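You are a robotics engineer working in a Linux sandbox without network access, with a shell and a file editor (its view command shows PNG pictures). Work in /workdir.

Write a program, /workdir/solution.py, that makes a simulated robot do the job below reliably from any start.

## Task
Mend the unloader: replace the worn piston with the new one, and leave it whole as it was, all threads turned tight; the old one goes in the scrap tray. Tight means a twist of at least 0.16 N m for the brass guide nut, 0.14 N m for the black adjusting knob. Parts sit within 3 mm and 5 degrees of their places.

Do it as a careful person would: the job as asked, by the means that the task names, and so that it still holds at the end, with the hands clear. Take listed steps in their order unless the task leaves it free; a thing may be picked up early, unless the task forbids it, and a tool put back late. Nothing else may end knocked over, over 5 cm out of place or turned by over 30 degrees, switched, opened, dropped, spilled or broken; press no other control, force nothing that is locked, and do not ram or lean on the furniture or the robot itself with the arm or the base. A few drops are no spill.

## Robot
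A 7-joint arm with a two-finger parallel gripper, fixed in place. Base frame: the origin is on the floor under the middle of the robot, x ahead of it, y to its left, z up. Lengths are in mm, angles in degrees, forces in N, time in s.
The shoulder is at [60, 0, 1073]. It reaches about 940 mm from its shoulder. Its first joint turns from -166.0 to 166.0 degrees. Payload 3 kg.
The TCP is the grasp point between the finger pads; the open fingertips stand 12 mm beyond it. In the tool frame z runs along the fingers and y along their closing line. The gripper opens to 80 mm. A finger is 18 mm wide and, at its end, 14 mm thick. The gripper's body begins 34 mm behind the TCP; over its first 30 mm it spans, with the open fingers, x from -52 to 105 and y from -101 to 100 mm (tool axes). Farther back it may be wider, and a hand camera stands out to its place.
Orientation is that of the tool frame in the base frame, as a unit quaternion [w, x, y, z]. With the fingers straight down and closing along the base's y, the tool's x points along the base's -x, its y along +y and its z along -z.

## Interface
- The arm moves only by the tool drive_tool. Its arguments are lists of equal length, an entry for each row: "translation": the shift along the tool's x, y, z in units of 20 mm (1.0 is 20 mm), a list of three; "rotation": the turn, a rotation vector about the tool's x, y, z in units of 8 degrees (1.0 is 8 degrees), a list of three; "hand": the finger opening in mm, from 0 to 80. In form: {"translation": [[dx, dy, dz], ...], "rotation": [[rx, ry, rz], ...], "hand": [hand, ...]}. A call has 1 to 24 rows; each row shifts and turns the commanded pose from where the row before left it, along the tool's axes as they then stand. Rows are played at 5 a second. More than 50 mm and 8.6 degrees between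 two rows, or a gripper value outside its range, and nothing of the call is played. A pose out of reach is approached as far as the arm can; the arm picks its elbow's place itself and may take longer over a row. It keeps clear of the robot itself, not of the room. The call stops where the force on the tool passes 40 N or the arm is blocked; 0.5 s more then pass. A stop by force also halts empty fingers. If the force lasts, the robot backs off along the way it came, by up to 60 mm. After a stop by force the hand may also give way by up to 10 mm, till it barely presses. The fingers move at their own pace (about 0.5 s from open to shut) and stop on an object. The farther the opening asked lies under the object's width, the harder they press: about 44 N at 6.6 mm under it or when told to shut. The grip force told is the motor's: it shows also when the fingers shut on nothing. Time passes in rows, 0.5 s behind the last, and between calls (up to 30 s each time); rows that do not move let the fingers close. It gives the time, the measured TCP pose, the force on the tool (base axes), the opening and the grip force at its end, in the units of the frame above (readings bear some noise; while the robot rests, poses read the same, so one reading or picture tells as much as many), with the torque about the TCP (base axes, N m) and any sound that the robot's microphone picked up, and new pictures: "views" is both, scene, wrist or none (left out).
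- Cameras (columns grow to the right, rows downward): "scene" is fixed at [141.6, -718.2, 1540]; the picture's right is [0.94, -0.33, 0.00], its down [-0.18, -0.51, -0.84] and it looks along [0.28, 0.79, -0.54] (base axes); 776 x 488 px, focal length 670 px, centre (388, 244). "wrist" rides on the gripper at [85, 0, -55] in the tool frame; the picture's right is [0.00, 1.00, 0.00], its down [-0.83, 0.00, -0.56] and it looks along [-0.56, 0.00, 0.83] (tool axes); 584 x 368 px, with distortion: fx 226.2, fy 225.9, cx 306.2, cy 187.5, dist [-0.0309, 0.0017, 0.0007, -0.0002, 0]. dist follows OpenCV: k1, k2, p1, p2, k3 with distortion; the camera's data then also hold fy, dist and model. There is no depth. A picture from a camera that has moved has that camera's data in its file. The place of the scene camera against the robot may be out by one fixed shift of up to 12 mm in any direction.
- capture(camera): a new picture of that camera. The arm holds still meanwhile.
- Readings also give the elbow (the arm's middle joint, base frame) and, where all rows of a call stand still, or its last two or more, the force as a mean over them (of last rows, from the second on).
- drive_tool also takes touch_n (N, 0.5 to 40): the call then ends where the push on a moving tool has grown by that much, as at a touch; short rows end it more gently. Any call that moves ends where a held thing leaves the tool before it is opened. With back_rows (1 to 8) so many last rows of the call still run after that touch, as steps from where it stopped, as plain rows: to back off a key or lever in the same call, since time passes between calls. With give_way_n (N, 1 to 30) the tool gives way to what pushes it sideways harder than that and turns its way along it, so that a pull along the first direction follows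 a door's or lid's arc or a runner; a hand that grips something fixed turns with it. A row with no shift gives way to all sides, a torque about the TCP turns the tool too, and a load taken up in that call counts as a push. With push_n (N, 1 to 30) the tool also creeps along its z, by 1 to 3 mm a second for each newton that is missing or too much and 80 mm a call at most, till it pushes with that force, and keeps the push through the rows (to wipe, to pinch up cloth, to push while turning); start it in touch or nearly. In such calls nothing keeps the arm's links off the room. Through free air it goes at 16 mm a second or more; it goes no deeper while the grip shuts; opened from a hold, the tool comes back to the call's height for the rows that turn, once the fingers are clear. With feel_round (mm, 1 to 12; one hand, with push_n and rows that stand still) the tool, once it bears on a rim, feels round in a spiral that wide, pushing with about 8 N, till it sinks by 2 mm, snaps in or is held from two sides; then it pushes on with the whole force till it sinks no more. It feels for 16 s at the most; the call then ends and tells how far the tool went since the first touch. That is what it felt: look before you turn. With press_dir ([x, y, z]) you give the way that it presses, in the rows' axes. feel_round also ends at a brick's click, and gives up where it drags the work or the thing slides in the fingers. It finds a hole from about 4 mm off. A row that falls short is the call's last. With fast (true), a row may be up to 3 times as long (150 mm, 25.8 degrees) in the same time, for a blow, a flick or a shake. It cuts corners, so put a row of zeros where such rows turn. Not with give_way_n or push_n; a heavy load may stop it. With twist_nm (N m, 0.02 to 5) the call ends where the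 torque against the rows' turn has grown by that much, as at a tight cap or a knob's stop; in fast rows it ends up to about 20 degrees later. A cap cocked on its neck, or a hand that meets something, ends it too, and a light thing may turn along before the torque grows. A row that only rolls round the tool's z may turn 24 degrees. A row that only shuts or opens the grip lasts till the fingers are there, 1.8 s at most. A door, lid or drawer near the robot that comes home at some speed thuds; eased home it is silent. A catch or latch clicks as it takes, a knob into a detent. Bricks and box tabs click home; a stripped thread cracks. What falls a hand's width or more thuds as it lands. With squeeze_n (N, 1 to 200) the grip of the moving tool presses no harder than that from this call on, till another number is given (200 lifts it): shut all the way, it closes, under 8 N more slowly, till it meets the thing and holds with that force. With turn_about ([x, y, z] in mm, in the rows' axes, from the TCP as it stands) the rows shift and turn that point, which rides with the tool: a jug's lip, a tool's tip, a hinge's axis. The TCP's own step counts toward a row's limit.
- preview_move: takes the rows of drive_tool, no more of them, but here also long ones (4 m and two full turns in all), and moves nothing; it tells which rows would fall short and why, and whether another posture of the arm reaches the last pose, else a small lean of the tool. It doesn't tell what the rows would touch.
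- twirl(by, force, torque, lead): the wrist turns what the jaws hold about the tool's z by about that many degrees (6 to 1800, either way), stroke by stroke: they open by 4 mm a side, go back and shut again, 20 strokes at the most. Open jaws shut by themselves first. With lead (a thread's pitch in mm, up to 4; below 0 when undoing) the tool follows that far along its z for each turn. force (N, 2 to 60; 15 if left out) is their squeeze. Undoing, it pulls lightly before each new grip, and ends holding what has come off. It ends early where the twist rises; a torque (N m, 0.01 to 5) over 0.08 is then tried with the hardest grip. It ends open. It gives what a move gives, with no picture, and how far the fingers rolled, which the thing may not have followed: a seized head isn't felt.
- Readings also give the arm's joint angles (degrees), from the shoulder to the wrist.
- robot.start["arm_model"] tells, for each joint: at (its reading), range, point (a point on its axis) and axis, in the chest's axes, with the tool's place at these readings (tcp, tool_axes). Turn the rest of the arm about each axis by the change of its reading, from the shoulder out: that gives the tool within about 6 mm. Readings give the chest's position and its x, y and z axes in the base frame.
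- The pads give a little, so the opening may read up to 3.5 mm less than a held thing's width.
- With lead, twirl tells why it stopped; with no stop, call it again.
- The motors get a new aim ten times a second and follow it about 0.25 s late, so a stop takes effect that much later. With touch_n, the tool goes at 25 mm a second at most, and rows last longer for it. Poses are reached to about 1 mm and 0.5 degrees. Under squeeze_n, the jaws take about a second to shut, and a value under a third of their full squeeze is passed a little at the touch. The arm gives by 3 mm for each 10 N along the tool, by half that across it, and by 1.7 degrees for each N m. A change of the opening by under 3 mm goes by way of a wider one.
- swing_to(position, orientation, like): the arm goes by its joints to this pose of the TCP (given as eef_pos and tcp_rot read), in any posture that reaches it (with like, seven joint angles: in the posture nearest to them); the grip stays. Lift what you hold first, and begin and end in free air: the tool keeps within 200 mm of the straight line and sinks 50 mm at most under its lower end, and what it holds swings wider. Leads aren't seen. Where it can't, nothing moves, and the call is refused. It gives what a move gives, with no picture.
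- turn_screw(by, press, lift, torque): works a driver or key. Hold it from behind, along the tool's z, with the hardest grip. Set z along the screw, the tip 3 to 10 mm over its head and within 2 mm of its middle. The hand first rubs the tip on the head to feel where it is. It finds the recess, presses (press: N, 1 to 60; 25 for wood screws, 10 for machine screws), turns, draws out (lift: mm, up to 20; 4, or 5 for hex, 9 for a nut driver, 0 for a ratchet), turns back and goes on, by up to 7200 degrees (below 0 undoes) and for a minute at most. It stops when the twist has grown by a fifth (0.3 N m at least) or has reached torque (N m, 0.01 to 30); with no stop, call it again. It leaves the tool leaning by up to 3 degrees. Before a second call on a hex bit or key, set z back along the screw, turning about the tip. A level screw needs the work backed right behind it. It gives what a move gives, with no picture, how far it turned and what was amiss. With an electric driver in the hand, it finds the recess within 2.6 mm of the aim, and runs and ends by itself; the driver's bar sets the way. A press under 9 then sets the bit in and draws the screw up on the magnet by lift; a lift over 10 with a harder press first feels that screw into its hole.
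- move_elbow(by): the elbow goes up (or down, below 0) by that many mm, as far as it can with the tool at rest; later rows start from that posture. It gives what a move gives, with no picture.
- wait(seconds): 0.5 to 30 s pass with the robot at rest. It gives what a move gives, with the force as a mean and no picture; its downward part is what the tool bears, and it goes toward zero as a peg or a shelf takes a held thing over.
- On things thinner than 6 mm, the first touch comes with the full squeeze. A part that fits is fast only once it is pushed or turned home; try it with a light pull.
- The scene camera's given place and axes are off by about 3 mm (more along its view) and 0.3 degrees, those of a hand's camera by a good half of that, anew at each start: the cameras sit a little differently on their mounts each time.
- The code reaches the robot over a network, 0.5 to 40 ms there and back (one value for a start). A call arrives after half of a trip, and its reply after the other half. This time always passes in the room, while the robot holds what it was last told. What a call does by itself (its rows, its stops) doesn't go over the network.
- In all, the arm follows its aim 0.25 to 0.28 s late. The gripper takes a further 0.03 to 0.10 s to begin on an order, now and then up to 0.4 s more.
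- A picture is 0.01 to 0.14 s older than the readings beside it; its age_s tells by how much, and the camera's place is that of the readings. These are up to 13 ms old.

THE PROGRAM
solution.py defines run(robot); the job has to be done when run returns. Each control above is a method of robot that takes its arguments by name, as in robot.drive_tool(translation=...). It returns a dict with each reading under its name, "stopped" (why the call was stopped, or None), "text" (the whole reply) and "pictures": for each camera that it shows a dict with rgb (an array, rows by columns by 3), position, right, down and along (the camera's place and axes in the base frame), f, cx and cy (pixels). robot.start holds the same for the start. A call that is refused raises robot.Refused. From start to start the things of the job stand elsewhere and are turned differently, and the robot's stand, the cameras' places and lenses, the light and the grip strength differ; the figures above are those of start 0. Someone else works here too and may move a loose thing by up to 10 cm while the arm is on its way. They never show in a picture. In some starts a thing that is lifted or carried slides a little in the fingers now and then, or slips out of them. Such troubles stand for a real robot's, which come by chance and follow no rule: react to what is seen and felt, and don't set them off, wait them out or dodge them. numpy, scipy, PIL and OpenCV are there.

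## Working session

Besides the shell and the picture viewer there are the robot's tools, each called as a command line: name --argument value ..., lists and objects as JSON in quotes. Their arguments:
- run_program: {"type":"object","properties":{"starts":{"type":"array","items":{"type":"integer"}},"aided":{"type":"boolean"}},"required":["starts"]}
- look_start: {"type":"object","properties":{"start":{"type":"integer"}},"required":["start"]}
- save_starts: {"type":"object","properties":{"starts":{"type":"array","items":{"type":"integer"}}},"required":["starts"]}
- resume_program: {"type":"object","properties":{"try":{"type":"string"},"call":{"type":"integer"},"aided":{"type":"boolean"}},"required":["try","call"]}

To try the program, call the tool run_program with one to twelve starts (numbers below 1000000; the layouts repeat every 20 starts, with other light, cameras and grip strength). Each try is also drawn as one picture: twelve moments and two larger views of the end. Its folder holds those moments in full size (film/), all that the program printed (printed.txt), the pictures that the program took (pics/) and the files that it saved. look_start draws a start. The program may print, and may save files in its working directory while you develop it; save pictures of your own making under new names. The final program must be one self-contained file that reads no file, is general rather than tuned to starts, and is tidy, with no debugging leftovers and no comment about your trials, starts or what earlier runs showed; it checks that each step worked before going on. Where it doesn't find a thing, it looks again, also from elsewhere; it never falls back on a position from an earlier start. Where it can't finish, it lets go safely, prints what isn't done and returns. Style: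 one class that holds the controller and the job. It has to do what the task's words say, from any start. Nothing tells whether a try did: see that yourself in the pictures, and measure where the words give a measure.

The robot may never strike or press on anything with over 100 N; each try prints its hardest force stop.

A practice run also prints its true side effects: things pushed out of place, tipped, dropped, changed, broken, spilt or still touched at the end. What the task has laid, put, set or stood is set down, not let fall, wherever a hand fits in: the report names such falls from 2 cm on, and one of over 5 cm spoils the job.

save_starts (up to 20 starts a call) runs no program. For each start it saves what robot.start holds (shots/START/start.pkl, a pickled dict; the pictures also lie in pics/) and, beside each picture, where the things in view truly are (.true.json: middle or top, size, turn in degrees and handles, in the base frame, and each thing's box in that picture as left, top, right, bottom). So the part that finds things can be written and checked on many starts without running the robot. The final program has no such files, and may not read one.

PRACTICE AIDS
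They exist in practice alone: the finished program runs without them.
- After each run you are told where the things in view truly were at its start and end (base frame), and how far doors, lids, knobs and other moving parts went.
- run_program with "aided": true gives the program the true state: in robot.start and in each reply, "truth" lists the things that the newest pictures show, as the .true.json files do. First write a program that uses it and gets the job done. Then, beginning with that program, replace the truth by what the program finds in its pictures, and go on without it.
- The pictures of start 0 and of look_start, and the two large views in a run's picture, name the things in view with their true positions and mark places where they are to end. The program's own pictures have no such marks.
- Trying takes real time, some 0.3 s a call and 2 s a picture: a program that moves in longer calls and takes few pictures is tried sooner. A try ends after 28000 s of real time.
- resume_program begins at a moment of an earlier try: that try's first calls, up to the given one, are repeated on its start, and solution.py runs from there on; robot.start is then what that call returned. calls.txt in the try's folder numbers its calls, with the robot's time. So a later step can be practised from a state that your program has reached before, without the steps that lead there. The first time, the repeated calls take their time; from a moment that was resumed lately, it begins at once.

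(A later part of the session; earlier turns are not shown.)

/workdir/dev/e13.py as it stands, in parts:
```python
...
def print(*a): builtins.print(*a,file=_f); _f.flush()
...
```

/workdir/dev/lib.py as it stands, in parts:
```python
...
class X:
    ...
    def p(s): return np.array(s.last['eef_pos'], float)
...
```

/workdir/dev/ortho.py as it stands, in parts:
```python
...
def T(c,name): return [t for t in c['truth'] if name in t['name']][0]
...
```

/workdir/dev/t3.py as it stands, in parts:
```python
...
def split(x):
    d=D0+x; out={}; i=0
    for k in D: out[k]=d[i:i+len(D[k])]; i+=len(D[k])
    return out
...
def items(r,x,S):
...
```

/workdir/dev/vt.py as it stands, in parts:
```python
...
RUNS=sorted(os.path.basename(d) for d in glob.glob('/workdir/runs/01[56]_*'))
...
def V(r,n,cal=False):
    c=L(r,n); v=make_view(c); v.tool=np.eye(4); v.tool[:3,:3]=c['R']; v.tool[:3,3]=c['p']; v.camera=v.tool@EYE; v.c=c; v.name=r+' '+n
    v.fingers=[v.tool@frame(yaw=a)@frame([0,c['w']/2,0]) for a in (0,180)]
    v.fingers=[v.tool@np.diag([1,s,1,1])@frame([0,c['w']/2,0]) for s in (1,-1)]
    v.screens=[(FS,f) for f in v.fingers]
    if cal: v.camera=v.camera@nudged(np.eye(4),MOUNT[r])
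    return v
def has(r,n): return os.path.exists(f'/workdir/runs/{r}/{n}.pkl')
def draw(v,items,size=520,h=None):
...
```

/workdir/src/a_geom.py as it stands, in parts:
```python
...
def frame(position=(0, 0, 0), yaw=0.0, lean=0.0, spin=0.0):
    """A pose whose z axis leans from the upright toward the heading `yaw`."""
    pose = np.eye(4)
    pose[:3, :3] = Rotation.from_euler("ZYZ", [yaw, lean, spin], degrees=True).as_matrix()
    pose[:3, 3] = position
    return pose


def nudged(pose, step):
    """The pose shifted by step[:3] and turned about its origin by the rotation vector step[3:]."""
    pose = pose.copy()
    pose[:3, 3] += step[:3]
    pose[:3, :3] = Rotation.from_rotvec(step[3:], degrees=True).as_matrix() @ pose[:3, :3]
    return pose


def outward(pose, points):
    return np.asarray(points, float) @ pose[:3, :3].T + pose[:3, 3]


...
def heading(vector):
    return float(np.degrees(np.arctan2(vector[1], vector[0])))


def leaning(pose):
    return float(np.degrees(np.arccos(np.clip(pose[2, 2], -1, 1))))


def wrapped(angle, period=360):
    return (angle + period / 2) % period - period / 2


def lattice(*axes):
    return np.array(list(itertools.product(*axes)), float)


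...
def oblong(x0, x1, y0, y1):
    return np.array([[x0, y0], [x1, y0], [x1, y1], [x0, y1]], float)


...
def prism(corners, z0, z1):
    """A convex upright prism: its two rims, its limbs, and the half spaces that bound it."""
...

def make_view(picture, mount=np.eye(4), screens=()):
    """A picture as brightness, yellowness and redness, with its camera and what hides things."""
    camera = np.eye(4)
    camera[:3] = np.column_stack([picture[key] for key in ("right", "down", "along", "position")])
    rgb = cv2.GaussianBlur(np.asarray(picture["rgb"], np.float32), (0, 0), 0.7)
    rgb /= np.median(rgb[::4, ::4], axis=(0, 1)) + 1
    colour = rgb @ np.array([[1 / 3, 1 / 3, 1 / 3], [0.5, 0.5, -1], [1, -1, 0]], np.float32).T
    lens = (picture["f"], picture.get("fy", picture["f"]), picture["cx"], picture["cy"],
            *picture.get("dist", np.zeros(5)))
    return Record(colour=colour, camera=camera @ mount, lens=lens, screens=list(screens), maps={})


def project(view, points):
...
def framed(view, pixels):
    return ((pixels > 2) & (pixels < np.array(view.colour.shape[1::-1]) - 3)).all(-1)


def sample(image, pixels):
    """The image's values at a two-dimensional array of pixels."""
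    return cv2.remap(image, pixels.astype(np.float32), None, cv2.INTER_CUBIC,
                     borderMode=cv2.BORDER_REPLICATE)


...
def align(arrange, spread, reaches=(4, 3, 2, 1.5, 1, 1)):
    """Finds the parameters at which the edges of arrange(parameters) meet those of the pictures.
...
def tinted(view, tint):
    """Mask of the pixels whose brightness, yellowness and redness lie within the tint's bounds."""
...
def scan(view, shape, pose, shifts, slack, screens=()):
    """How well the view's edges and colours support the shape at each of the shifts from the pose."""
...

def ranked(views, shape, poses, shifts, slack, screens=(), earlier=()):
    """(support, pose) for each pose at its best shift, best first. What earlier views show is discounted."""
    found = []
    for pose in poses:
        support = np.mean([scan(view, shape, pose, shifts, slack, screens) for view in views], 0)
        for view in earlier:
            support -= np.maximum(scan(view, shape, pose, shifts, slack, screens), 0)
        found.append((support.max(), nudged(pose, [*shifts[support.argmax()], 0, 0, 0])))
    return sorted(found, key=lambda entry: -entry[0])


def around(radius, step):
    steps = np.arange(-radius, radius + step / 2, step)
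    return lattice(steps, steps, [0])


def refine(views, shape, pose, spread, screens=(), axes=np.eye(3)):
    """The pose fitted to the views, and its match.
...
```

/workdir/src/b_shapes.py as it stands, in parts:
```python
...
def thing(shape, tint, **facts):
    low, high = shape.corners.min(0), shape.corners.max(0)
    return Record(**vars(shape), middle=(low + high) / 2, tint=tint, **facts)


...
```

View /workdir/pics/v.png

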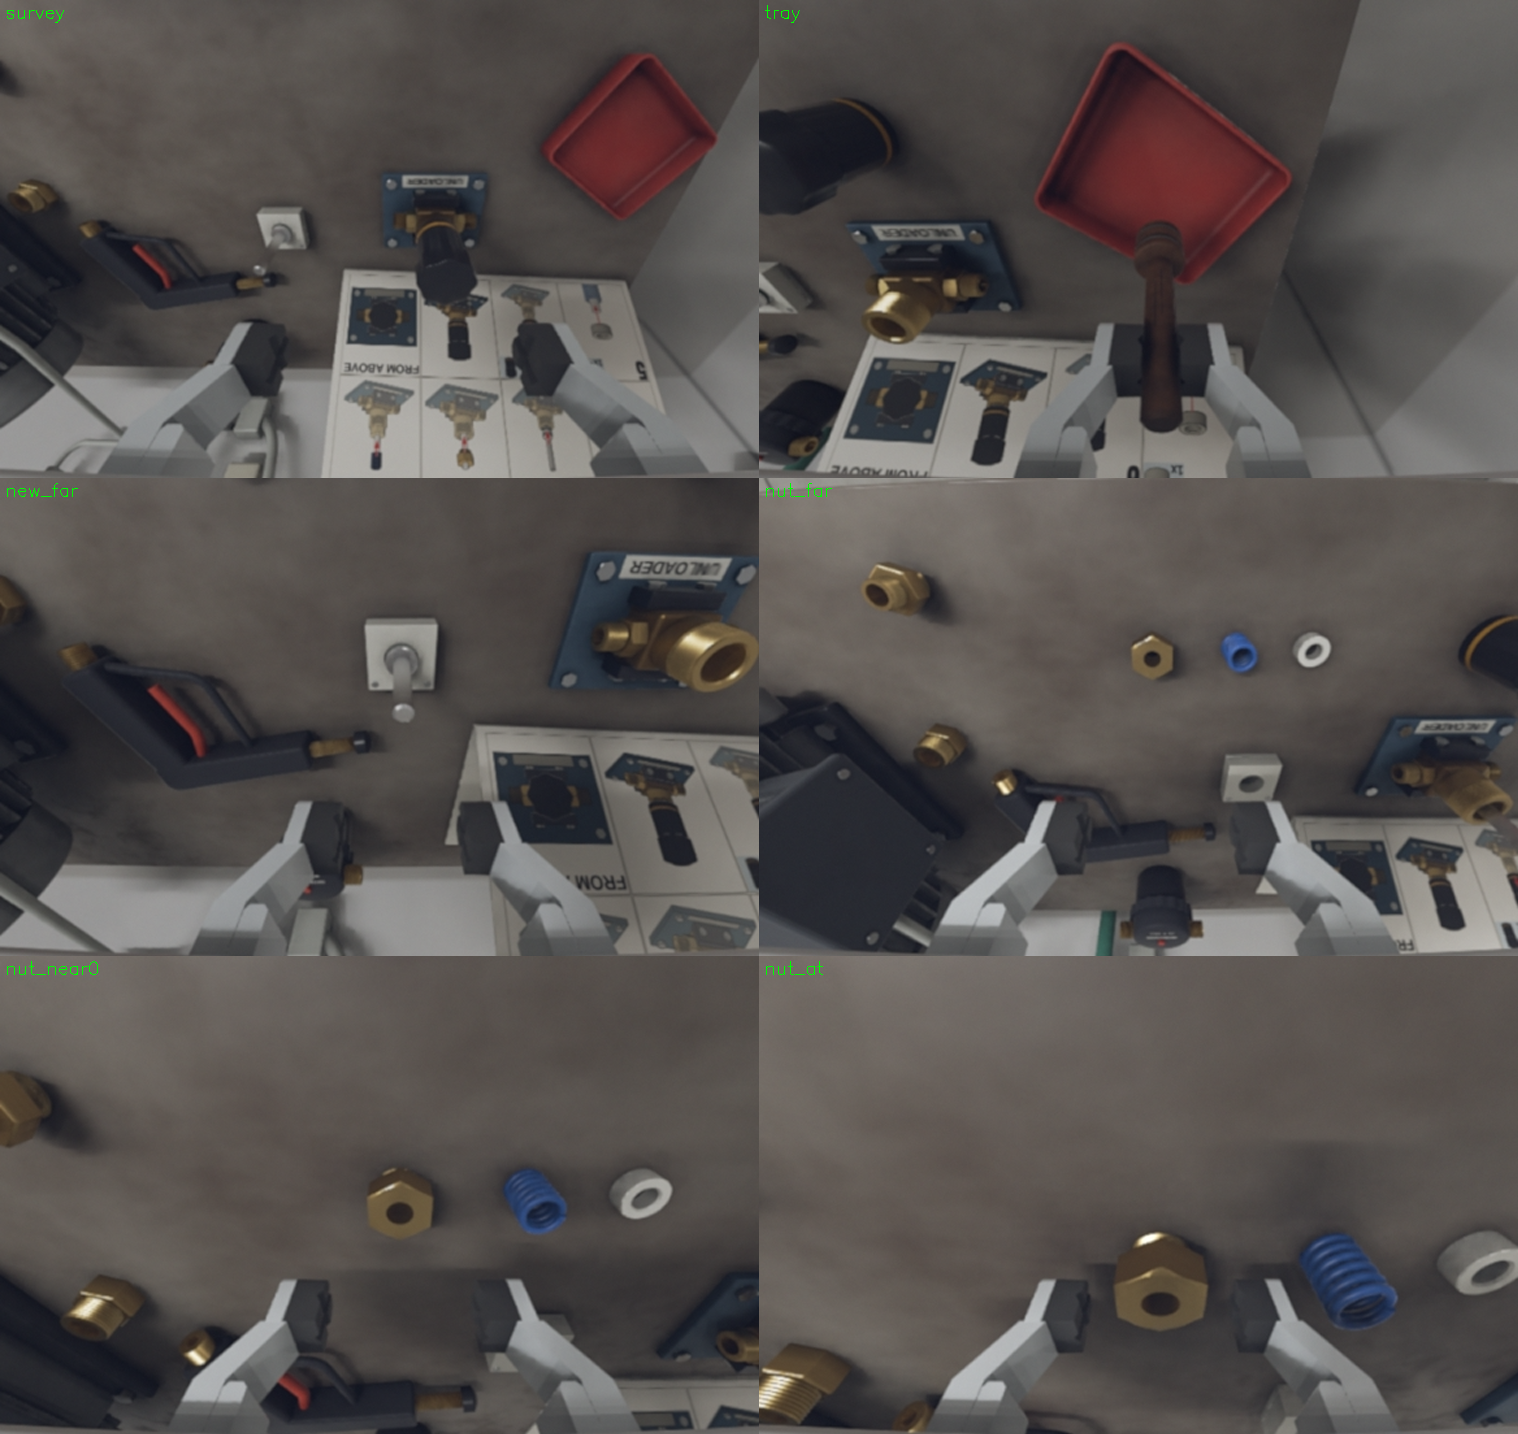

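```bash
cd /workdir; grep -h -A1 "SLIDE" runs/01[56]*/log.txt runs/015*/printed.txt | cut -c1-330 | head -20
python - <<'E'
import re
s=open('src/a_geom.py').read()
s=s.replace('''def make_view(picture, mount=np.eye(4), screens=()):
    """A picture as brightness, yellowness and redness, with its camera and what hides things."""
    camera = np.eye(4)
    camera[:3] = np.column_stack([picture[key] for key in ("right", "down", "along", "position")])
''','''def camera_of(picture):
    return np.r_[np.column_stack([picture[key] for key in ("right", "down", "along", "position")]), [[0, 0, 0, 1]]]


def make_view(picture, camera, screens=()):
    """A picture as brightness, yellowness and redness, with its camera and what hides things."""
''').replace("camera=camera @ mount,","camera=camera,")
s+='''

def search(view, shape, postures, mask, screens=(), earlier=()):
    """(support, pose) of the likeliest places on the bench whose middle the mask shows, best first."""
    mask = cv2.dilate(mask.astype(np.float32), np.ones((7, 7)))
    shifts, found = around(30, 3), []
    for tile in lattice(range(-240, 241, 60), range(-480, 361, 60), [0]):
        here = []
        for pose in frame(tile) @ np.array(postures):
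            pixels = project(view, outward(pose, shape.middle) + shifts)
            marked = framed(view, pixels) & (sample(mask, pixels[None])[0] > 0.5)
            if marked.any():
                here += ranked([view], shape, [pose], shifts[marked], 1, screens, earlier)
        found += best_first(here)[:2]
    fitted = [refine([view], shape, pose, [8, 8, 0, 0, 0, 10, 0], screens)[0] for _, pose in best_first(found)[:8]]
    return ranked([view], shape, fitted, around(0, 1), 1, screens, earlier)
'''
s=s.replace('''def ranked(views''','''def best_first(entries):
    return sorted(entries, key=lambda entry: -entry[0])


def ranked(views''').replace("    return sorted(found, key=lambda entry: -entry[0])\n\n\ndef around","    return best_first(found)\n\n\ndef around")
open('src/a_geom.py','w').write(s)
s=open('dev/vt.py').read().replace("v=make_view(c);","v=make_view(c,camera_of(c));")
open('dev/vt.py','w').write(s)
E
cat > dev/t10.py <<'E'
from vt import *
K=PARTS['knob']; M={}; O={}
for r in RUNS:
    vs=[V(r,n) for n in ('survey','cal157','cal67','cal-22')]; k=T(vs[0].c,'knob')['centre']
    p0=frame([k[0],k[1],722])
    def arr(x):
        pose=nudged(p0,[*x[:3],0,0,x[3]]); kp=pose@frame([0,0,62],x[4]); m=nudged(np.eye(4),x[5:]); out=[]
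        for v in vs:
            w=Record(**vars(v)); w.camera=v.camera@m; u=Record(**vars(w)); u.screens=[]
            out+=[(w,VALVE,pose,[(K,kp)]),(w,K,kp,[])]+[(u,FINGER,f,[]) for f in v.fingers]
        return out
    x,m=align(arr,[10,10,10,5,10,3,3,3,.3,.3,.3],(6,5,4,3,2,2,1.5,1,1)); M[r]=x[5:]; O[r]=arr(x)[0][2]
    print(r,x,round(m,2))
pickle.dump(M,open('/workdir/dev/mounts.pk','wb')); pickle.dump(O,open('/workdir/dev/origins.pk','wb'))
E
cd dev; python t10.py
cat >> vt.py <<'E'
ORIGIN=pickle.load(open('/workdir/dev/origins.pk','rb'))
def W(r,n):
    v=V(r,n,True); I=np.linalg.inv(ORIGIN[r]); v.camera=I@v.camera; v.tool=I@v.tool; v.screens=[(FINGER_BULK,I@f) for f in v.fingers]; v.I=I
    return v
E
cat > t11.py <<'E'
from vt import *
import time
LEAFLET=thing(prism(oblong(0,2,-210,210),0,320),((1.1,9),(-.25,.15),(-.2,.1)))
ims=[]
for r in RUNS:
    v=W(r,'survey'); t0=time.time()
    a=search(v,TRAY,[frame(yaw=y) for y in range(0,180,6)],tinted(v,TRAY.tint)); t1=time.time()
    b=search(v,HOLDER,[frame(yaw=y) for y in range(0,90,15)],tinted(v,HOLDER.tint)); t2=time.time()
    c=ranked([v],LEAFLET,[frame([130,0,0],y,35) for y in range(-20,21,2)],lattice(range(-70,71,3),range(-200,201,5),[0]),2); 
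    lp,lm=refine([v],LEAFLET,c[0][1],[10,20,0,0,4,3,0]); t3=time.time()
    def second(a): return max([s for s,p in a if np.linalg.norm(p[:3,3]-a[0][1][:3,3])>25],default=0)
    print(r,'tray %.2f/%.2f'%(a[0][0],second(a)),a[0][1][:2,3]-outward(v.I,T(v.c,'scrap')['top'])[:2],'holder %.2f/%.2f'%(b[0][0],second(b)),b[0][1][:2,3],'leaf %.2f %.2f'%(c[0][0],lm),lp[:3,3],round(heading(lp[:,2])),round(leaning(lp),1),'t %.1f %.1f %.1f'%(t1-t0,t2-t1,t3-t2))
    ims.append(draw(v,[(TRAY,a[0][1]),(HOLDER,b[0][1]),(LEAFLET,lp)],500))
tile(ims[:6],3)
E
python t11.py
```

```text
!!SLIDE new (array([ 0.5 , -0.51, 27.6 ]), 0) -> [-73.98 -37.05 149.55] 95
[slide] t=207 p=[691.8,250.2,881.4] y=-0.1 l=0.1,-0.0 F=[1.2,0.2,0.5] T=[0.0,0.06,-0.01] w=0.0 g=34 heard: thud  new[766,213,732] y-15 t95 [712,752]
--
!!SLIDE collar (array([-0.95,  0.22,  8.19]), 0) -> [-0.27  0.4   8.4 ] 2
[slide] t=336 p=[640.7,249.6,871.4] y=-0.1 l=0.2,-0.0 F=[0.3,0.8,0.8] T=[0.0,0.01,-0.01] w=23.6 g=19   collar[641,250,863] y-70 t2 [857,869]
--
!!SLIDE knob (array([ 0.79,  0.16, 27.  ]), 0) -> [ -4.15   9.45 142.77] 14
[slide] t=363 p=[466.5,190.8,936.8] y=0.5 l=-0.2,-0.1 F=[-0.2,0.2,-0.4] T=[-0.01,0.04,-0.02] w=43.0 g=0 heard: thud  knob[470,200,794] y104 t14 [746,842]
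!!SLIDE knob (array([ -4.15,   9.45, 142.77]), 14) -> [ -6.27  20.54 172.58] 4
[slide] t=364 p=[475.4,190.7,936.6] y=12.6 l=-0.3,-0.0 F=[-0.6,0.0,0.0] T=[0.0,-0.02,0.02] w=5.6 g=0 stopped in row 3: the held thing left the tool; the commanded pose is now the measured one  knob[476,212,764] y105 t4 [722,806]
--
!!SLIDE knob (array([ -6.27,  20.54, 172.58]), 4) -> [-110.13   35.63  164.43] 0
[slide] t=369 p=[590.5,199.8,925.4] y=157.9 l=-0.0,-0.1 F=[0.1,-0.8,0.8] T=[0.01,-0.02,-0.01] w=0.0 g=11   knob[475,208,761] y105 t0 [722,801]
015_start0 [-0.17 -0.79 -0.37 -0.17  0.43 -0.68  1.24 -1.25 -0.06  0.05  0.05] 0.73
015_start1 [ 0.05 -0.16 -0.39 -0.    0.22  2.55 -1.77 -0.7   0.07  0.1  -0.01] 0.81
015_start6 [-0.34 -0.39 -0.79  0.05 -1.   -0.42  0.3  -0.25 -0.08  0.11  0.17] 0.77
015_start8 [ 0.04 -0.25 -0.39 -0.13 -0.78  1.09 -1.9  -0.99 -0.02 -0.06  0.04] 0.79
016_start10 [ 0.03 -0.2  -0.17  0.02 -0.92 -0.46 -0.63 -4.9   0.04 -0.03 -0.1 ] 0.77
016_start11 [-0.09 -0.14 -0.34  0.   -0.11  0.65 -1.08  2.78  0.12  0.01  0.09] 0.82
016_start12 [-0.17 -0.31 -0.53 -0.03 -0.69 -1.65  0.26  0.14  0.05  0.1  -0.14] 0.83
016_start13 [ 0.11 -0.11 -0.25 -0.06 -0.43 -0.64 -0.75  0.91  0.07 -0.01 -0.14] 0.81
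016_start14 [ 0.14 -0.12 -0.37  0.03 -0.67  1.06  0.67  0.07  0.08  0.02 -0.05] 0.74
016_start16 [ 0.21  0.1  -0.46  0.01 -0.77  0.16 -2.08  4.57  0.12  0.2  -0.14] 0.75
016_start2 [-0.28 -0.06 -0.12  0.15 -0.44  0.95 -0.54  0.28  0.04  0.1   0.06] 0.77
016_start3 [ 0.06 -0.17 -0.4  -0.03 -0.41 -1.25  0.71  0.45  0.07 -0.    0.  ] 0.76
016_start4 [ 0.09 -0.07 -0.42 -0.05 -0.35  0.69  0.1  -4.2  -0.08 -0.08  0.01] 0.72
016_start5 [-0.06 -0.14 -0.56  0.01 -0.12  1.44 -0.7   1.77 -0.07 -0.02 -0.14] 0.82
016_start7 [-0.13 -0.26 -0.68  0.06 -0.66  1.58  0.03 -0.42 -0.01 -0.   -0.08] 0.77
016_start9 [ 0.05 -0.39 -0.72  0.02 -0.75 -0.7   0.57 -0.84  0.07 -0.06 -0.09] 0.79
015_start0 tray 0.53/0.24 [-0.31  1.18] holder 0.49/0.25 [  19.93 -190.14] leaf 0.55 0.74 [128.79  46.88  -5.21] -2 31.6 t 1.5 0.8 1.0
015_start1 tray 0.60/0.00 [0.25 1.78] holder 0.50/0.43 [  19.96 -190.05] leaf 0.60 0.71 [109.78  92.66   1.44] 3 35.9 t 1.6 0.9 1.0
015_start6 tray 0.56/0.22 [1.04 2.69] holder 0.51/0.32 [  20.08 -189.96] leaf 0.60 0.67 [113.49  76.65  -1.6 ] 3 34.0 t 1.5 0.9 1.0
015_start8 tray 0.56/0.00 [1.34 0.56] holder 0.52/0.30 [  20.09 -190.07] leaf 0.63 0.67 [105.54 100.97  -0.92] 2 34.4 t 1.6 0.9 1.0
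016_start10 tray 0.56/0.26 [0.86 2.01] holder 0.49/0.35 [  19.8  -189.99] leaf 0.58 0.63 [101.73  95.88   2.5 ] 1 36.5 t 1.5 0.9 1.0
016_start11 tray 0.54/0.00 [1.11 0.47] holder 0.55/0.22 [  19.95 -190.12] leaf 0.59 0.63 [109.31  55.41   0.98] 5 35.6 t 1.6 0.9 1.2
016_start12 tray 0.55/0.24 [1.2  0.27] holder 0.52/0.28 [  19.71 -190.5 ] leaf 0.60 0.79 [139.54  21.96  -6.17] -2 31.0 t 1.8 1.0 1.1
016_start13 tray 0.58/0.00 [-0.14  1.28] holder 0.51/0.25 [  19.92 -190.27] leaf 0.58 0.68 [121.11  18.9   -4.35] 5 32.2 t 1.8 0.9 1.1
016_start14 tray 0.58/0.00 [0.88 1.4 ] holder 0.51/0.26 [  19.92 -190.41] leaf 0.54 0.65 [105.62  26.64   7.04] -5 39.2 t 1.7 1.1 1.1
016_start16 tray 0.53/0.23 [1.44 0.45] holder 0.49/0.33 [  20.01 -190.35] leaf 0.56 0.70 [124.92  93.68  -2.26] -1 33.6 t 1.7 0.9 1.0
016_start2 tray 0.54/0.00 [1.81 0.48] holder 0.51/0.24 [  19.82 -190.14] leaf 0.59 0.64 [106.49  66.38   4.07] 4 37.4 t 1.6 1.0 1.1
016_start3 tray 0.54/0.00 [ 2.14 -0.38] holder 0.49/0.33 [  19.86 -190.12] leaf 0.55 0.62 [100.78  87.95   6.44] -3 38.8 t 1.5 0.9 1.0
016_start4 tray 0.58/0.25 [0.15 2.13] holder 0.48/0.34 [  20.11 -189.99] leaf 0.55 0.60 [110.7   79.17   7.38] -1 39.3 t 1.5 0.9 1.0
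016_start5 tray 0.55/0.22 [0.82 0.78] holder 0.52/0.24 [  20.2  -190.57] leaf 0.60 0.65 [108.58 108.1    7.13] -1 39.2 t 1.5 0.9 1.1
016_start7 tray 0.52/0.00 [0.76 0.89] holder 0.51/0.29 [  20.42 -190.95] leaf 0.58 0.67 [111.29  61.42   7.49] -3 39.4 t 1.6 1.0 1.1
016_start9 tray 0.55/0.27 [1.3  1.54] holder 0.51/0.30 [  20.15 -190.66] leaf 0.58 0.68 [124.34  63.75   7.38] -2 39.3 t 1.6 1.0 1.2
```

View /workdir/pics/v.png

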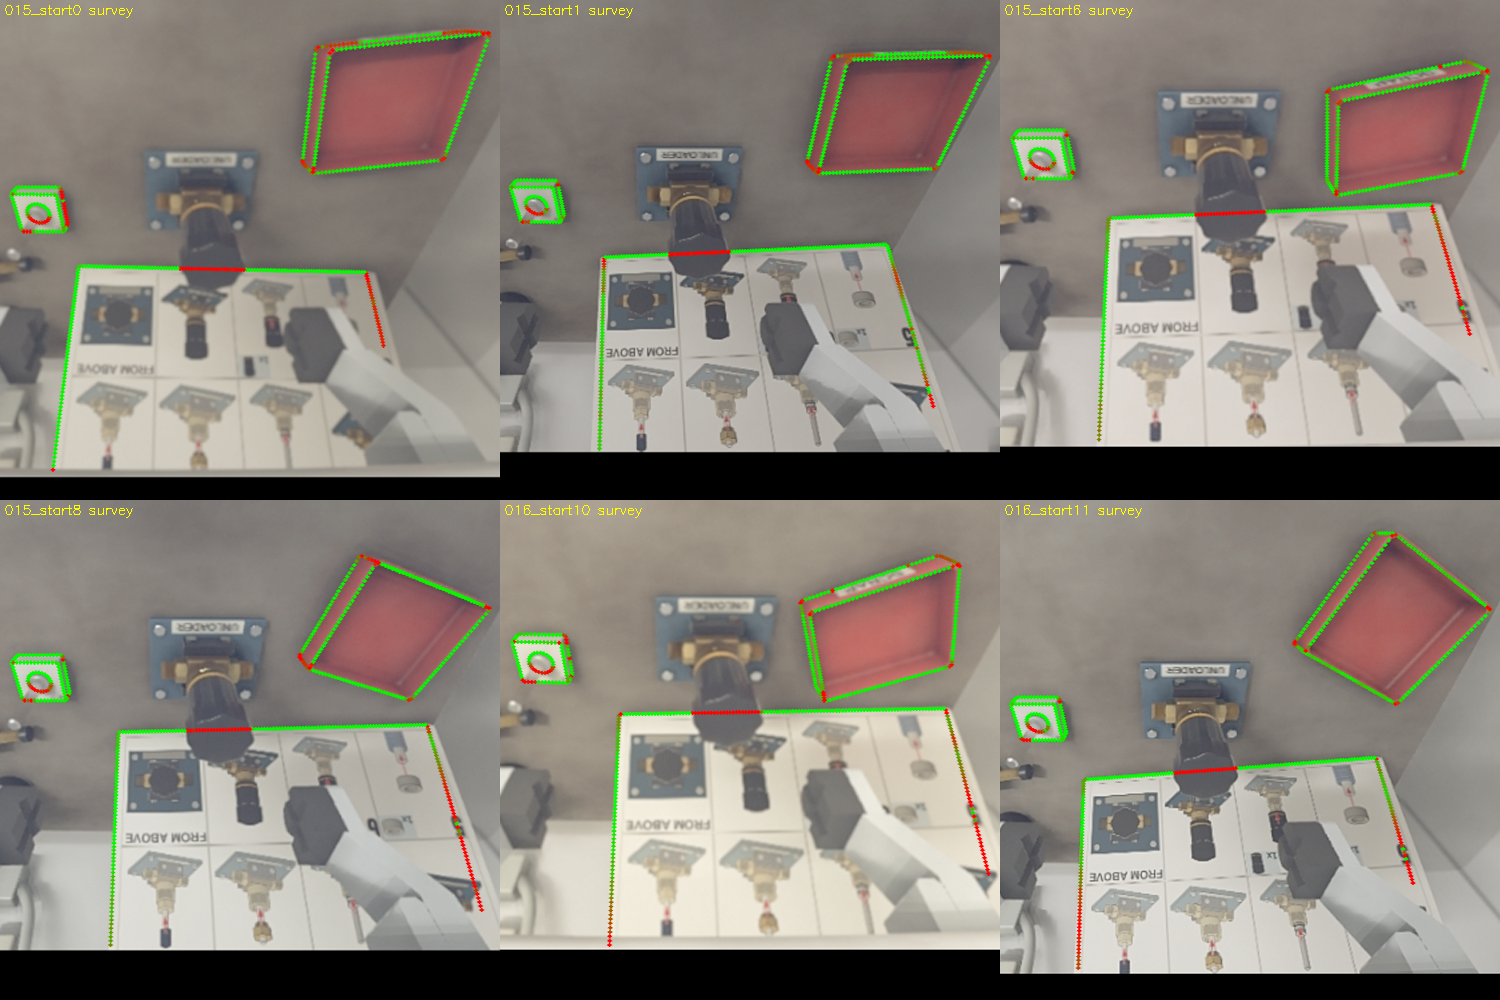

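```bash
cd /workdir/dev; cat > t12.py <<'E'
from vt import *
SEAT=dict(knob=62,collar=117,spring=89,nut=66,worn=40,new=40)
def seat(n): return frame([0,0,SEAT[n]],90 if n=='nut' else 0)
def sight(v,n,pose,screens,axis):
    P=PARTS[n]; free=np.array([0,0,1] if axis else [1,1,0])
    sh=np.unique(lattice(*[np.arange(-9,10,1.5)]*3)*free,axis=0)
    _,p=ranked([v],P,[pose],sh,1,screens)[0]
    p,m=refine([v],P,p,[*(4*free),0,0,10,0],screens)
    return p,m,scan(v,P,p,around(0,1),1,screens)[0]
from collections import defaultdict
R=defaultdict(list)
for r in RUNS:
    for pic,n,under in [('cal-22','knob',[]),('stack4','collar',['spring','nut','worn']),('stack3','spring',['nut','worn']),('stack2','nut',['worn']),('stack1','worn',[]),('back1','new',[]),('back2','nut',['new']),('back3','spring',['new','nut']),('back4','collar',['new','nut','spring']),('back5','knob',[]),
        ('stack4','knob',[]),('stack3','collar',['spring','nut','worn']),('stack2','spring',['nut','worn']),('stack1','nut',['worn']),('stack0','worn',[]),('stack0','new',[]),('back1','nut',['new']),('back2','spring',['new','nut']),('back3','collar',['new','nut','spring']),('back4','knob',[])]:
        if not has(r,pic): continue
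        v=W(r,pic); p,m,s=sight(v,n,seat(n),[(VALVE,np.eye(4))]+[(PARTS[u],seat(u)) for u in under],1)
        R[pic,n].append([m,s,p[2,3]-SEAT[n],wrapped(heading(p[:,0]),30 if n=='nut' else 45)])
for k,a in R.items(): a=np.array(a); print(k,'min',a.min(0),'max',a.max(0),'dz %.2f'%np.median(a[:,2]))
R=defaultdict(list)
for r in RUNS:
    for n,z in (('new',4),('nut',0),('spring',0),('collar',0),('knob',0)):
        if not has(r,n+'_over'): continue
        va=W(r,n+'_at'); t=T(va.c,'new piston' if n=='new' else n); c=outward(va.I,t['centre']); p=frame([c[0],c[1],z],t['yaw']); scr=[(HOLDER,frame([20,-190,0]))]
        pa,m,s=sight(va,n,p,scr,0); R[n,'at'].append([m,s,0,0])
        for pic in ('far','near0'):
            if has(r,n+'_near1'): continue
            q,m,s=sight(W(r,n+'_'+pic),n,p,scr,0); R[n,pic].append([m,s,*(q-pa)[:2,3]])
        if has(r,n+'_near1'): print('absent',sight(W(r,n+'_near0'),n,frame(W(r,n+'_near0').tool[:3,3]*[1,1,0]),scr,0)[1:])
        g=np.linalg.inv(va.tool)@pa; g[1,3]=0
        for pic in ('lift','over'):
            v=W(r,n+'_'+pic); q,m=refine([v],PARTS[n],v.tool@g,[3,.5,3,0,5,0,0],axes=v.tool[:3,:3]); h=np.linalg.inv(v.tool)@q
            R[n,pic].append([m,scan(v,PARTS[n],q,around(0,1),1)[0],*(h-g)[:3,3],np.degrees(h[0,2]-g[0,2])])
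for k,a in R.items(): a=np.array(a); print(k,'min',a.min(0)[:2],'mean',a.mean(0),'sd',a.std(0)[2:])
E
python t12.py
cat > t13.py <<'E'
from vt import *
for r in RUNS:
    out=[]
    for pic,pts in (('survey',[(-120,0),(-120,-150),(-120,-300),(-170,-462),(60,-337),(20,-190)]),('collar_far',[(-120,-290),(-120,-225),(-120,-160),(-120,-10)]),('nut_low',[(-120,-350)]),('knob_far',[(-120,-120)])):
        if not has(r,pic): continue
        v=W(r,pic); g=np.linalg.norm(cv2.morphologyEx(cv2.blur(v.colour,(3,3)),cv2.MORPH_GRADIENT,np.ones((5,5))),axis=2)
        d=around(30,2); out+=[sample(g,project(v,d+[*p,0])[None]).max() for p in pts]
    print(r,np.array(out))
E
python t13.py
```

```text
('cal-22', 'knob') min [ 0.64  0.4  -0.91 -0.78] max [0.78 0.45 0.29 1.22] dz -0.13
('stack4', 'collar') min [ 0.52  0.35 -0.36 -1.34] max [0.84 0.5  1.53 0.97] dz 0.26
('stack3', 'spring') min [ 0.32  0.32 -0.69 -1.04] max [0.84 0.5  1.29 0.52] dz 0.26
('stack2', 'nut') min [ 0.58  0.33 -0.57 -0.64] max [0.8  0.4  2.68 0.45] dz 0.13
('stack1', 'worn') min [ 0.62  0.38 -0.24 -0.93] max [0.85 0.49 1.37 0.83] dz 0.27
('back1', 'new') min [ 0.23  0.16 -1.65 -1.22] max [0.72 0.35 1.57 0.32] dz 0.19
('back2', 'nut') min [ 0.48  0.3  -1.37 -7.39] max [0.72 0.4  0.37 0.13] dz -0.16
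('back3', 'spring') min [ 0.26  0.3  -2.08 -0.39] max [0.81 0.48 1.42 2.57] dz -0.16
('back4', 'collar') min [ 0.53  0.36 -1.66 -1.28] max [0.83 0.48 1.43 1.32] dz 0.18
('stack4', 'knob') min [ 0.16  0.01 -9.76 -5.04] max [0.22 0.03 3.01 4.04] dz -5.30
('stack3', 'collar') min [ 0.15  0.04 -0.25 -0.03] max [0.29 0.12 5.75 0.02] dz 4.13
('stack2', 'spring') min [  0.04   0.   -12.37  -0.27] max [ 0.19  0.   -8.79  0.2 ] dz -9.35
('stack1', 'nut') min [ 0.37  0.09 -8.32 -0.9 ] max [ 0.46  0.21 -6.37  0.78] dz -7.44
('stack0', 'worn') min [ 0.05 -0.01 -4.58 -0.02] max [ 0.2   0.11 10.68  0.03] dz 6.73
('stack0', 'new') min [  0.05  -0.01 -10.6   -0.02] max [0.18 0.04 8.56 0.01] dz -2.03
('back1', 'nut') min [ 0.32  0.15 -8.73 -2.33] max [ 0.47  0.19 -6.2   1.14] dz -7.21
('back2', 'spring') min [ 0.05  0.   -9.44 -0.14] max [ 0.12  0.   -8.85  0.21] dz -9.05
('back3', 'collar') min [ 0.21  0.06 -4.17 -0.22] max [0.31 0.13 5.06 0.02] dz 3.69
('back4', 'knob') min [ 0.13  0.   -9.35 -1.32] max [0.22 0.03 2.96 3.9 ] dz -4.78
('back5', 'knob') min [ 0.63  0.4  -1.14 -2.35] max [0.8  0.47 0.38 0.96] dz -0.03
absent (0.9241658563032624, np.float32(0.5670578))
('new', 'at') min [0.46 0.28] mean [0.6  0.33 0.   0.  ] sd [0. 0.]
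('new', 'far') min [0.67 0.33] mean [ 0.72  0.35 -0.87 -0.12] sd [0.57 0.27]
('new', 'near0') min [0.63 0.33] mean [ 0.7   0.37 -0.43  0.05] sd [0.65 0.2 ]
('new', 'lift') min [0.51 0.28] mean [ 0.66  0.35  0.46 -0.04 -0.94  0.47] sd [0.37 0.17 0.3  0.49]
('new', 'over') min [0.5  0.28] mean [ 0.7   0.39  0.44 -0.04 -0.76  0.28] sd [0.39 0.17 0.31 0.33]
('nut', 'at') min [0.73 0.45] mean [0.78 0.48 0.   0.  ] sd [0. 0.]
('nut', 'far') min [0.79 0.48] mean [ 0.86  0.5  -0.5   0.07] sd [0.27 0.27]
('nut', 'near0') min [0.73 0.47] mean [ 0.8   0.49 -0.07  0.05] sd [0.33 0.31]
('nut', 'lift') min [0.69 0.41] mean [ 0.73  0.43  0.62 -0.   -0.54 -0.22] sd [0.31 0.03 0.3  0.09]
('nut', 'over') min [0.66 0.42] mean [ 0.71  0.44  0.54 -0.   -0.46 -0.36] sd [0.32 0.03 0.3  0.25]
('spring', 'at') min [0.58 0.41] mean [0.63 0.44 0.   0.  ] sd [0. 0.]
('spring', 'far') min [0.78 0.47] mean [ 0.86  0.49 -1.01 -0.05] sd [0.48 0.25]
('spring', 'near0') min [0.86 0.53] mean [ 0.89  0.55 -0.5  -0.07] sd [0.47 0.29]
('spring', 'lift') min [0.5  0.37] mean [ 0.58  0.4   0.83  0.08 -0.78  1.31] sd [0.38 0.04 0.32 1.2 ]
('spring', 'over') min [0.49 0.32] mean [ 0.54  0.35  0.66  0.05 -0.79  1.75] sd [0.45 0.04 0.3  1.44]
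('collar', 'at') min [0.81 0.52] mean [0.85 0.53 0.   0.  ] sd [0. 0.]
('collar', 'far') min [0.83 0.51] mean [ 0.89  0.54 -0.42 -0.1 ] sd [0.37 0.25]
('collar', 'near0') min [0.9  0.55] mean [ 0.92  0.58 -0.12 -0.09] sd [0.4  0.16]
('collar', 'lift') min [0.68 0.38] mean [ 0.74  0.41  0.16 -0.05 -0.47  0.76] sd [0.25 0.04 0.22 0.26]
('collar', 'over') min [0.56 0.29] mean [ 0.64  0.33 -0.05 -0.03 -0.28  0.67] sd [0.23 0.05 0.17 0.24]
('knob', 'at') min [0.58 0.39] mean [0.66 0.44 0.   0.  ] sd [0. 0.]
('knob', 'far') min [0.48 0.31] mean [0.6  0.36 0.04 0.03] sd [0.62 0.26]
('knob', 'near0') min [0.56 0.36] mean [0.66 0.4  0.05 0.08] sd [0.35 0.16]
('knob', 'lift') min [0.55 0.38] mean [ 0.67  0.43  0.14  0.07 -0.67  0.72] sd [0.44 0.16 0.29 0.53]
('knob', 'over') min [0.16 0.01] mean [ 0.69  0.42 -0.29  0.02 -0.51  1.24] sd [0.86 0.18 0.37 0.21]
015_start0 [0.06 0.07 0.05 0.35 0.34 1.12 0.05 0.05 1.72 0.59 0.97 0.07]
015_start1 [0.07 0.07 0.06 0.31 0.27 1.19 0.06 0.05 1.88 0.67 1.12]
015_start6 [0.06 0.07 0.06 0.37 0.38 1.14 0.05 0.05 1.73 0.57 1.15 0.06]
015_start8 [0.05 0.06 0.06 0.51 0.35 1.21 0.06 0.06 1.69 0.54 1.14 0.05]
016_start10 [0.06 0.07 0.06 0.45 0.3  1.07 0.05 0.05 1.59 0.58 1.08 0.06]
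016_start11 [0.05 0.07 0.06 0.33 0.41 1.1  0.06 0.05 1.79 0.65 1.15 0.07]
016_start12 [0.07 0.08 0.06 0.4  0.36 1.18 0.05 0.05 1.82 0.68 1.08 0.07]
016_start13 [0.06 0.08 0.07 0.46 0.37 1.26 0.06 0.05 1.82 0.63 1.2  0.07]
016_start14 [0.06 0.07 0.06 0.45 0.34 1.1  0.05 0.05 1.72 0.63 1.07 0.06]
016_start16 [0.07 0.07 0.06 0.28 0.36 1.12 0.81]
016_start2 [0.06 0.08 0.06 0.33 0.28 1.1  0.06 0.05 1.73 0.64 1.15 0.06]
016_start3 [0.05 0.07 0.06 0.48 0.38 1.15 0.05 0.05 1.67 0.62 0.98 0.06]
016_start4 [0.05 0.07 0.06 0.5  0.32 1.02 0.06 0.05 1.6  0.53 1.01 0.05]
016_start5 [0.06 0.07 0.07 0.34 0.37 1.16 0.06 0.06 1.82 0.65 1.05 0.06]
016_start7 [0.06 0.08 0.06 0.32 0.3  1.08 1.21]
016_start9 [0.06 0.08 0.06 0.39 0.34 1.14 0.05 0.05 1.73 0.64 1.12 0.06]
```

```bash
cd /workdir/dev; cat > t14.py <<'E'
exec(open('t12.py').read().split('from collections')[0])
ims=[]
for r in RUNS:
    out=[]
    for pic,n,under in [('cal-22','knob',[]),('stack4','collar',['spring','nut','worn']),('stack3','spring',['nut','worn']),('stack2','nut',['worn']),('stack1','worn',[]),('back1','new',[]),('back2','nut',['new']),('back3','spring',['new','nut']),('back4','collar',['new','nut','spring']),('back5','knob',[])]:
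        if not has(r,pic): continue
        v=W(r,pic); scr=[(VALVE,np.eye(4))]+[(PARTS[u],seat(u)) for u in under]; p,m,s=sight(v,n,seat(n),scr,1)
        out.append(p[2,3]-SEAT[n])
        if m<.45 or abs(out[-1])>2: ims.append(draw(v,[(PARTS[n],p,scr)],380))
    print(r,np.array(out),MOUNT[r],[round(x,1) for x in v.lens[:4]])
tile(ims[:12],4)
E
python t14.py
```

```text
015_start0 [ 0.06  0.32  0.85 -0.57  0.02 -1.65 -1.37  0.61 -1.66] [-0.68  1.24 -1.25 -0.06  0.05  0.05] [226.2, 225.9, 306.2, 187.5]
015_start1 [ 0.15  0.3   0.33  0.11  0.27  0.77 -0.16  1.42] [ 2.55 -1.77 -0.7   0.07  0.1  -0.01] [226.2, 225.9, 306.2, 187.5]
015_start6 [-0.41  1.41  0.5   1.32  1.37  0.68  0.3  -0.33  0.5   0.38] [-0.42  0.3  -0.25 -0.08  0.11  0.17] [226.2, 225.9, 306.2, 187.5]
015_start8 [ 0.23 -0.21 -0.15 -0.34  0.27  1.19 -0.49  0.02 -0.18 -0.01] [ 1.09 -1.9  -0.99 -0.02 -0.06  0.04] [226.2, 225.9, 306.2, 187.5]
016_start10 [-0.61 -0.36 -0.22 -0.19  0.38 -0.87 -0.21  1.08 -0.57 -0.43] [-0.46 -0.63 -4.9   0.04 -0.03 -0.1 ] [226.2, 225.9, 306.2, 187.5]
016_start11 [-0.15  0.26  0.31  0.14 -0.03 -0.19  0.37 -0.75 -0.05  0.04] [ 0.65 -1.08  2.78  0.12  0.01  0.09] [226.2, 225.9, 306.2, 187.5]
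016_start12 [ 0.29  0.75  0.21  0.1   0.76 -0.17  0.22 -0.91  0.91  0.25] [-1.65  0.26  0.14  0.05  0.1  -0.14] [226.2, 225.9, 306.2, 187.5]
016_start13 [ 0.21  0.06  0.37 -0.54  0.17  0.5   0.01  1.24  0.33 -0.05] [-0.64 -0.75  0.91  0.07 -0.01 -0.14] [226.2, 225.9, 306.2, 187.5]
016_start14 [-0.31 -0.06 -0.69  0.07 -0.24 -0.12  0.27 -2.08 -0.13 -0.27] [ 1.06  0.67  0.07  0.08  0.02 -0.05] [226.2, 225.9, 306.2, 187.5]
016_start16 [-0.11  0.99  0.32 -0.11  0.42] [ 0.16 -2.08  4.57  0.12  0.2  -0.14] [226.2, 225.9, 306.2, 187.5]
016_start2 [-0.91  0.02  0.13  2.68 -0.07 -0.67 -0.8   0.9   1.34 -0.43] [ 0.95 -0.54  0.28  0.04  0.1   0.06] [226.2, 225.9, 306.2, 187.5]
016_start3 [-0.18  0.07 -0.02  0.3   0.51  0.82 -0.18 -0.69  1.43  0.28] [-1.25  0.71  0.45  0.07 -0.    0.  ] [226.2, 225.9, 306.2, 187.5]
016_start4 [-0.1   0.26 -0.4   0.26  0.23  1.   -0.17 -0.44  0.18 -0.04] [ 0.69  0.1  -4.2  -0.08 -0.08  0.01] [226.2, 225.9, 306.2, 187.5]
016_start5 [ 0.05  0.27 -0.18  0.3  -0.05  1.57  0.23  0.35  0.17  0.35] [ 1.44 -0.7   1.77 -0.07 -0.02 -0.14] [226.2, 225.9, 306.2, 187.5]
016_start7 [-0.17  0.56  0.46  0.37  0.63] [ 1.58  0.03 -0.42 -0.01 -0.   -0.08] [226.2, 225.9, 306.2, 187.5]
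016_start9 [-0.45  1.53  1.29  0.48  0.47 -0.59 -0.73 -0.52  0.88 -1.14] [-0.7   0.57 -0.84  0.07 -0.06 -0.09] [226.2, 225.9, 306.2, 187.5]
```

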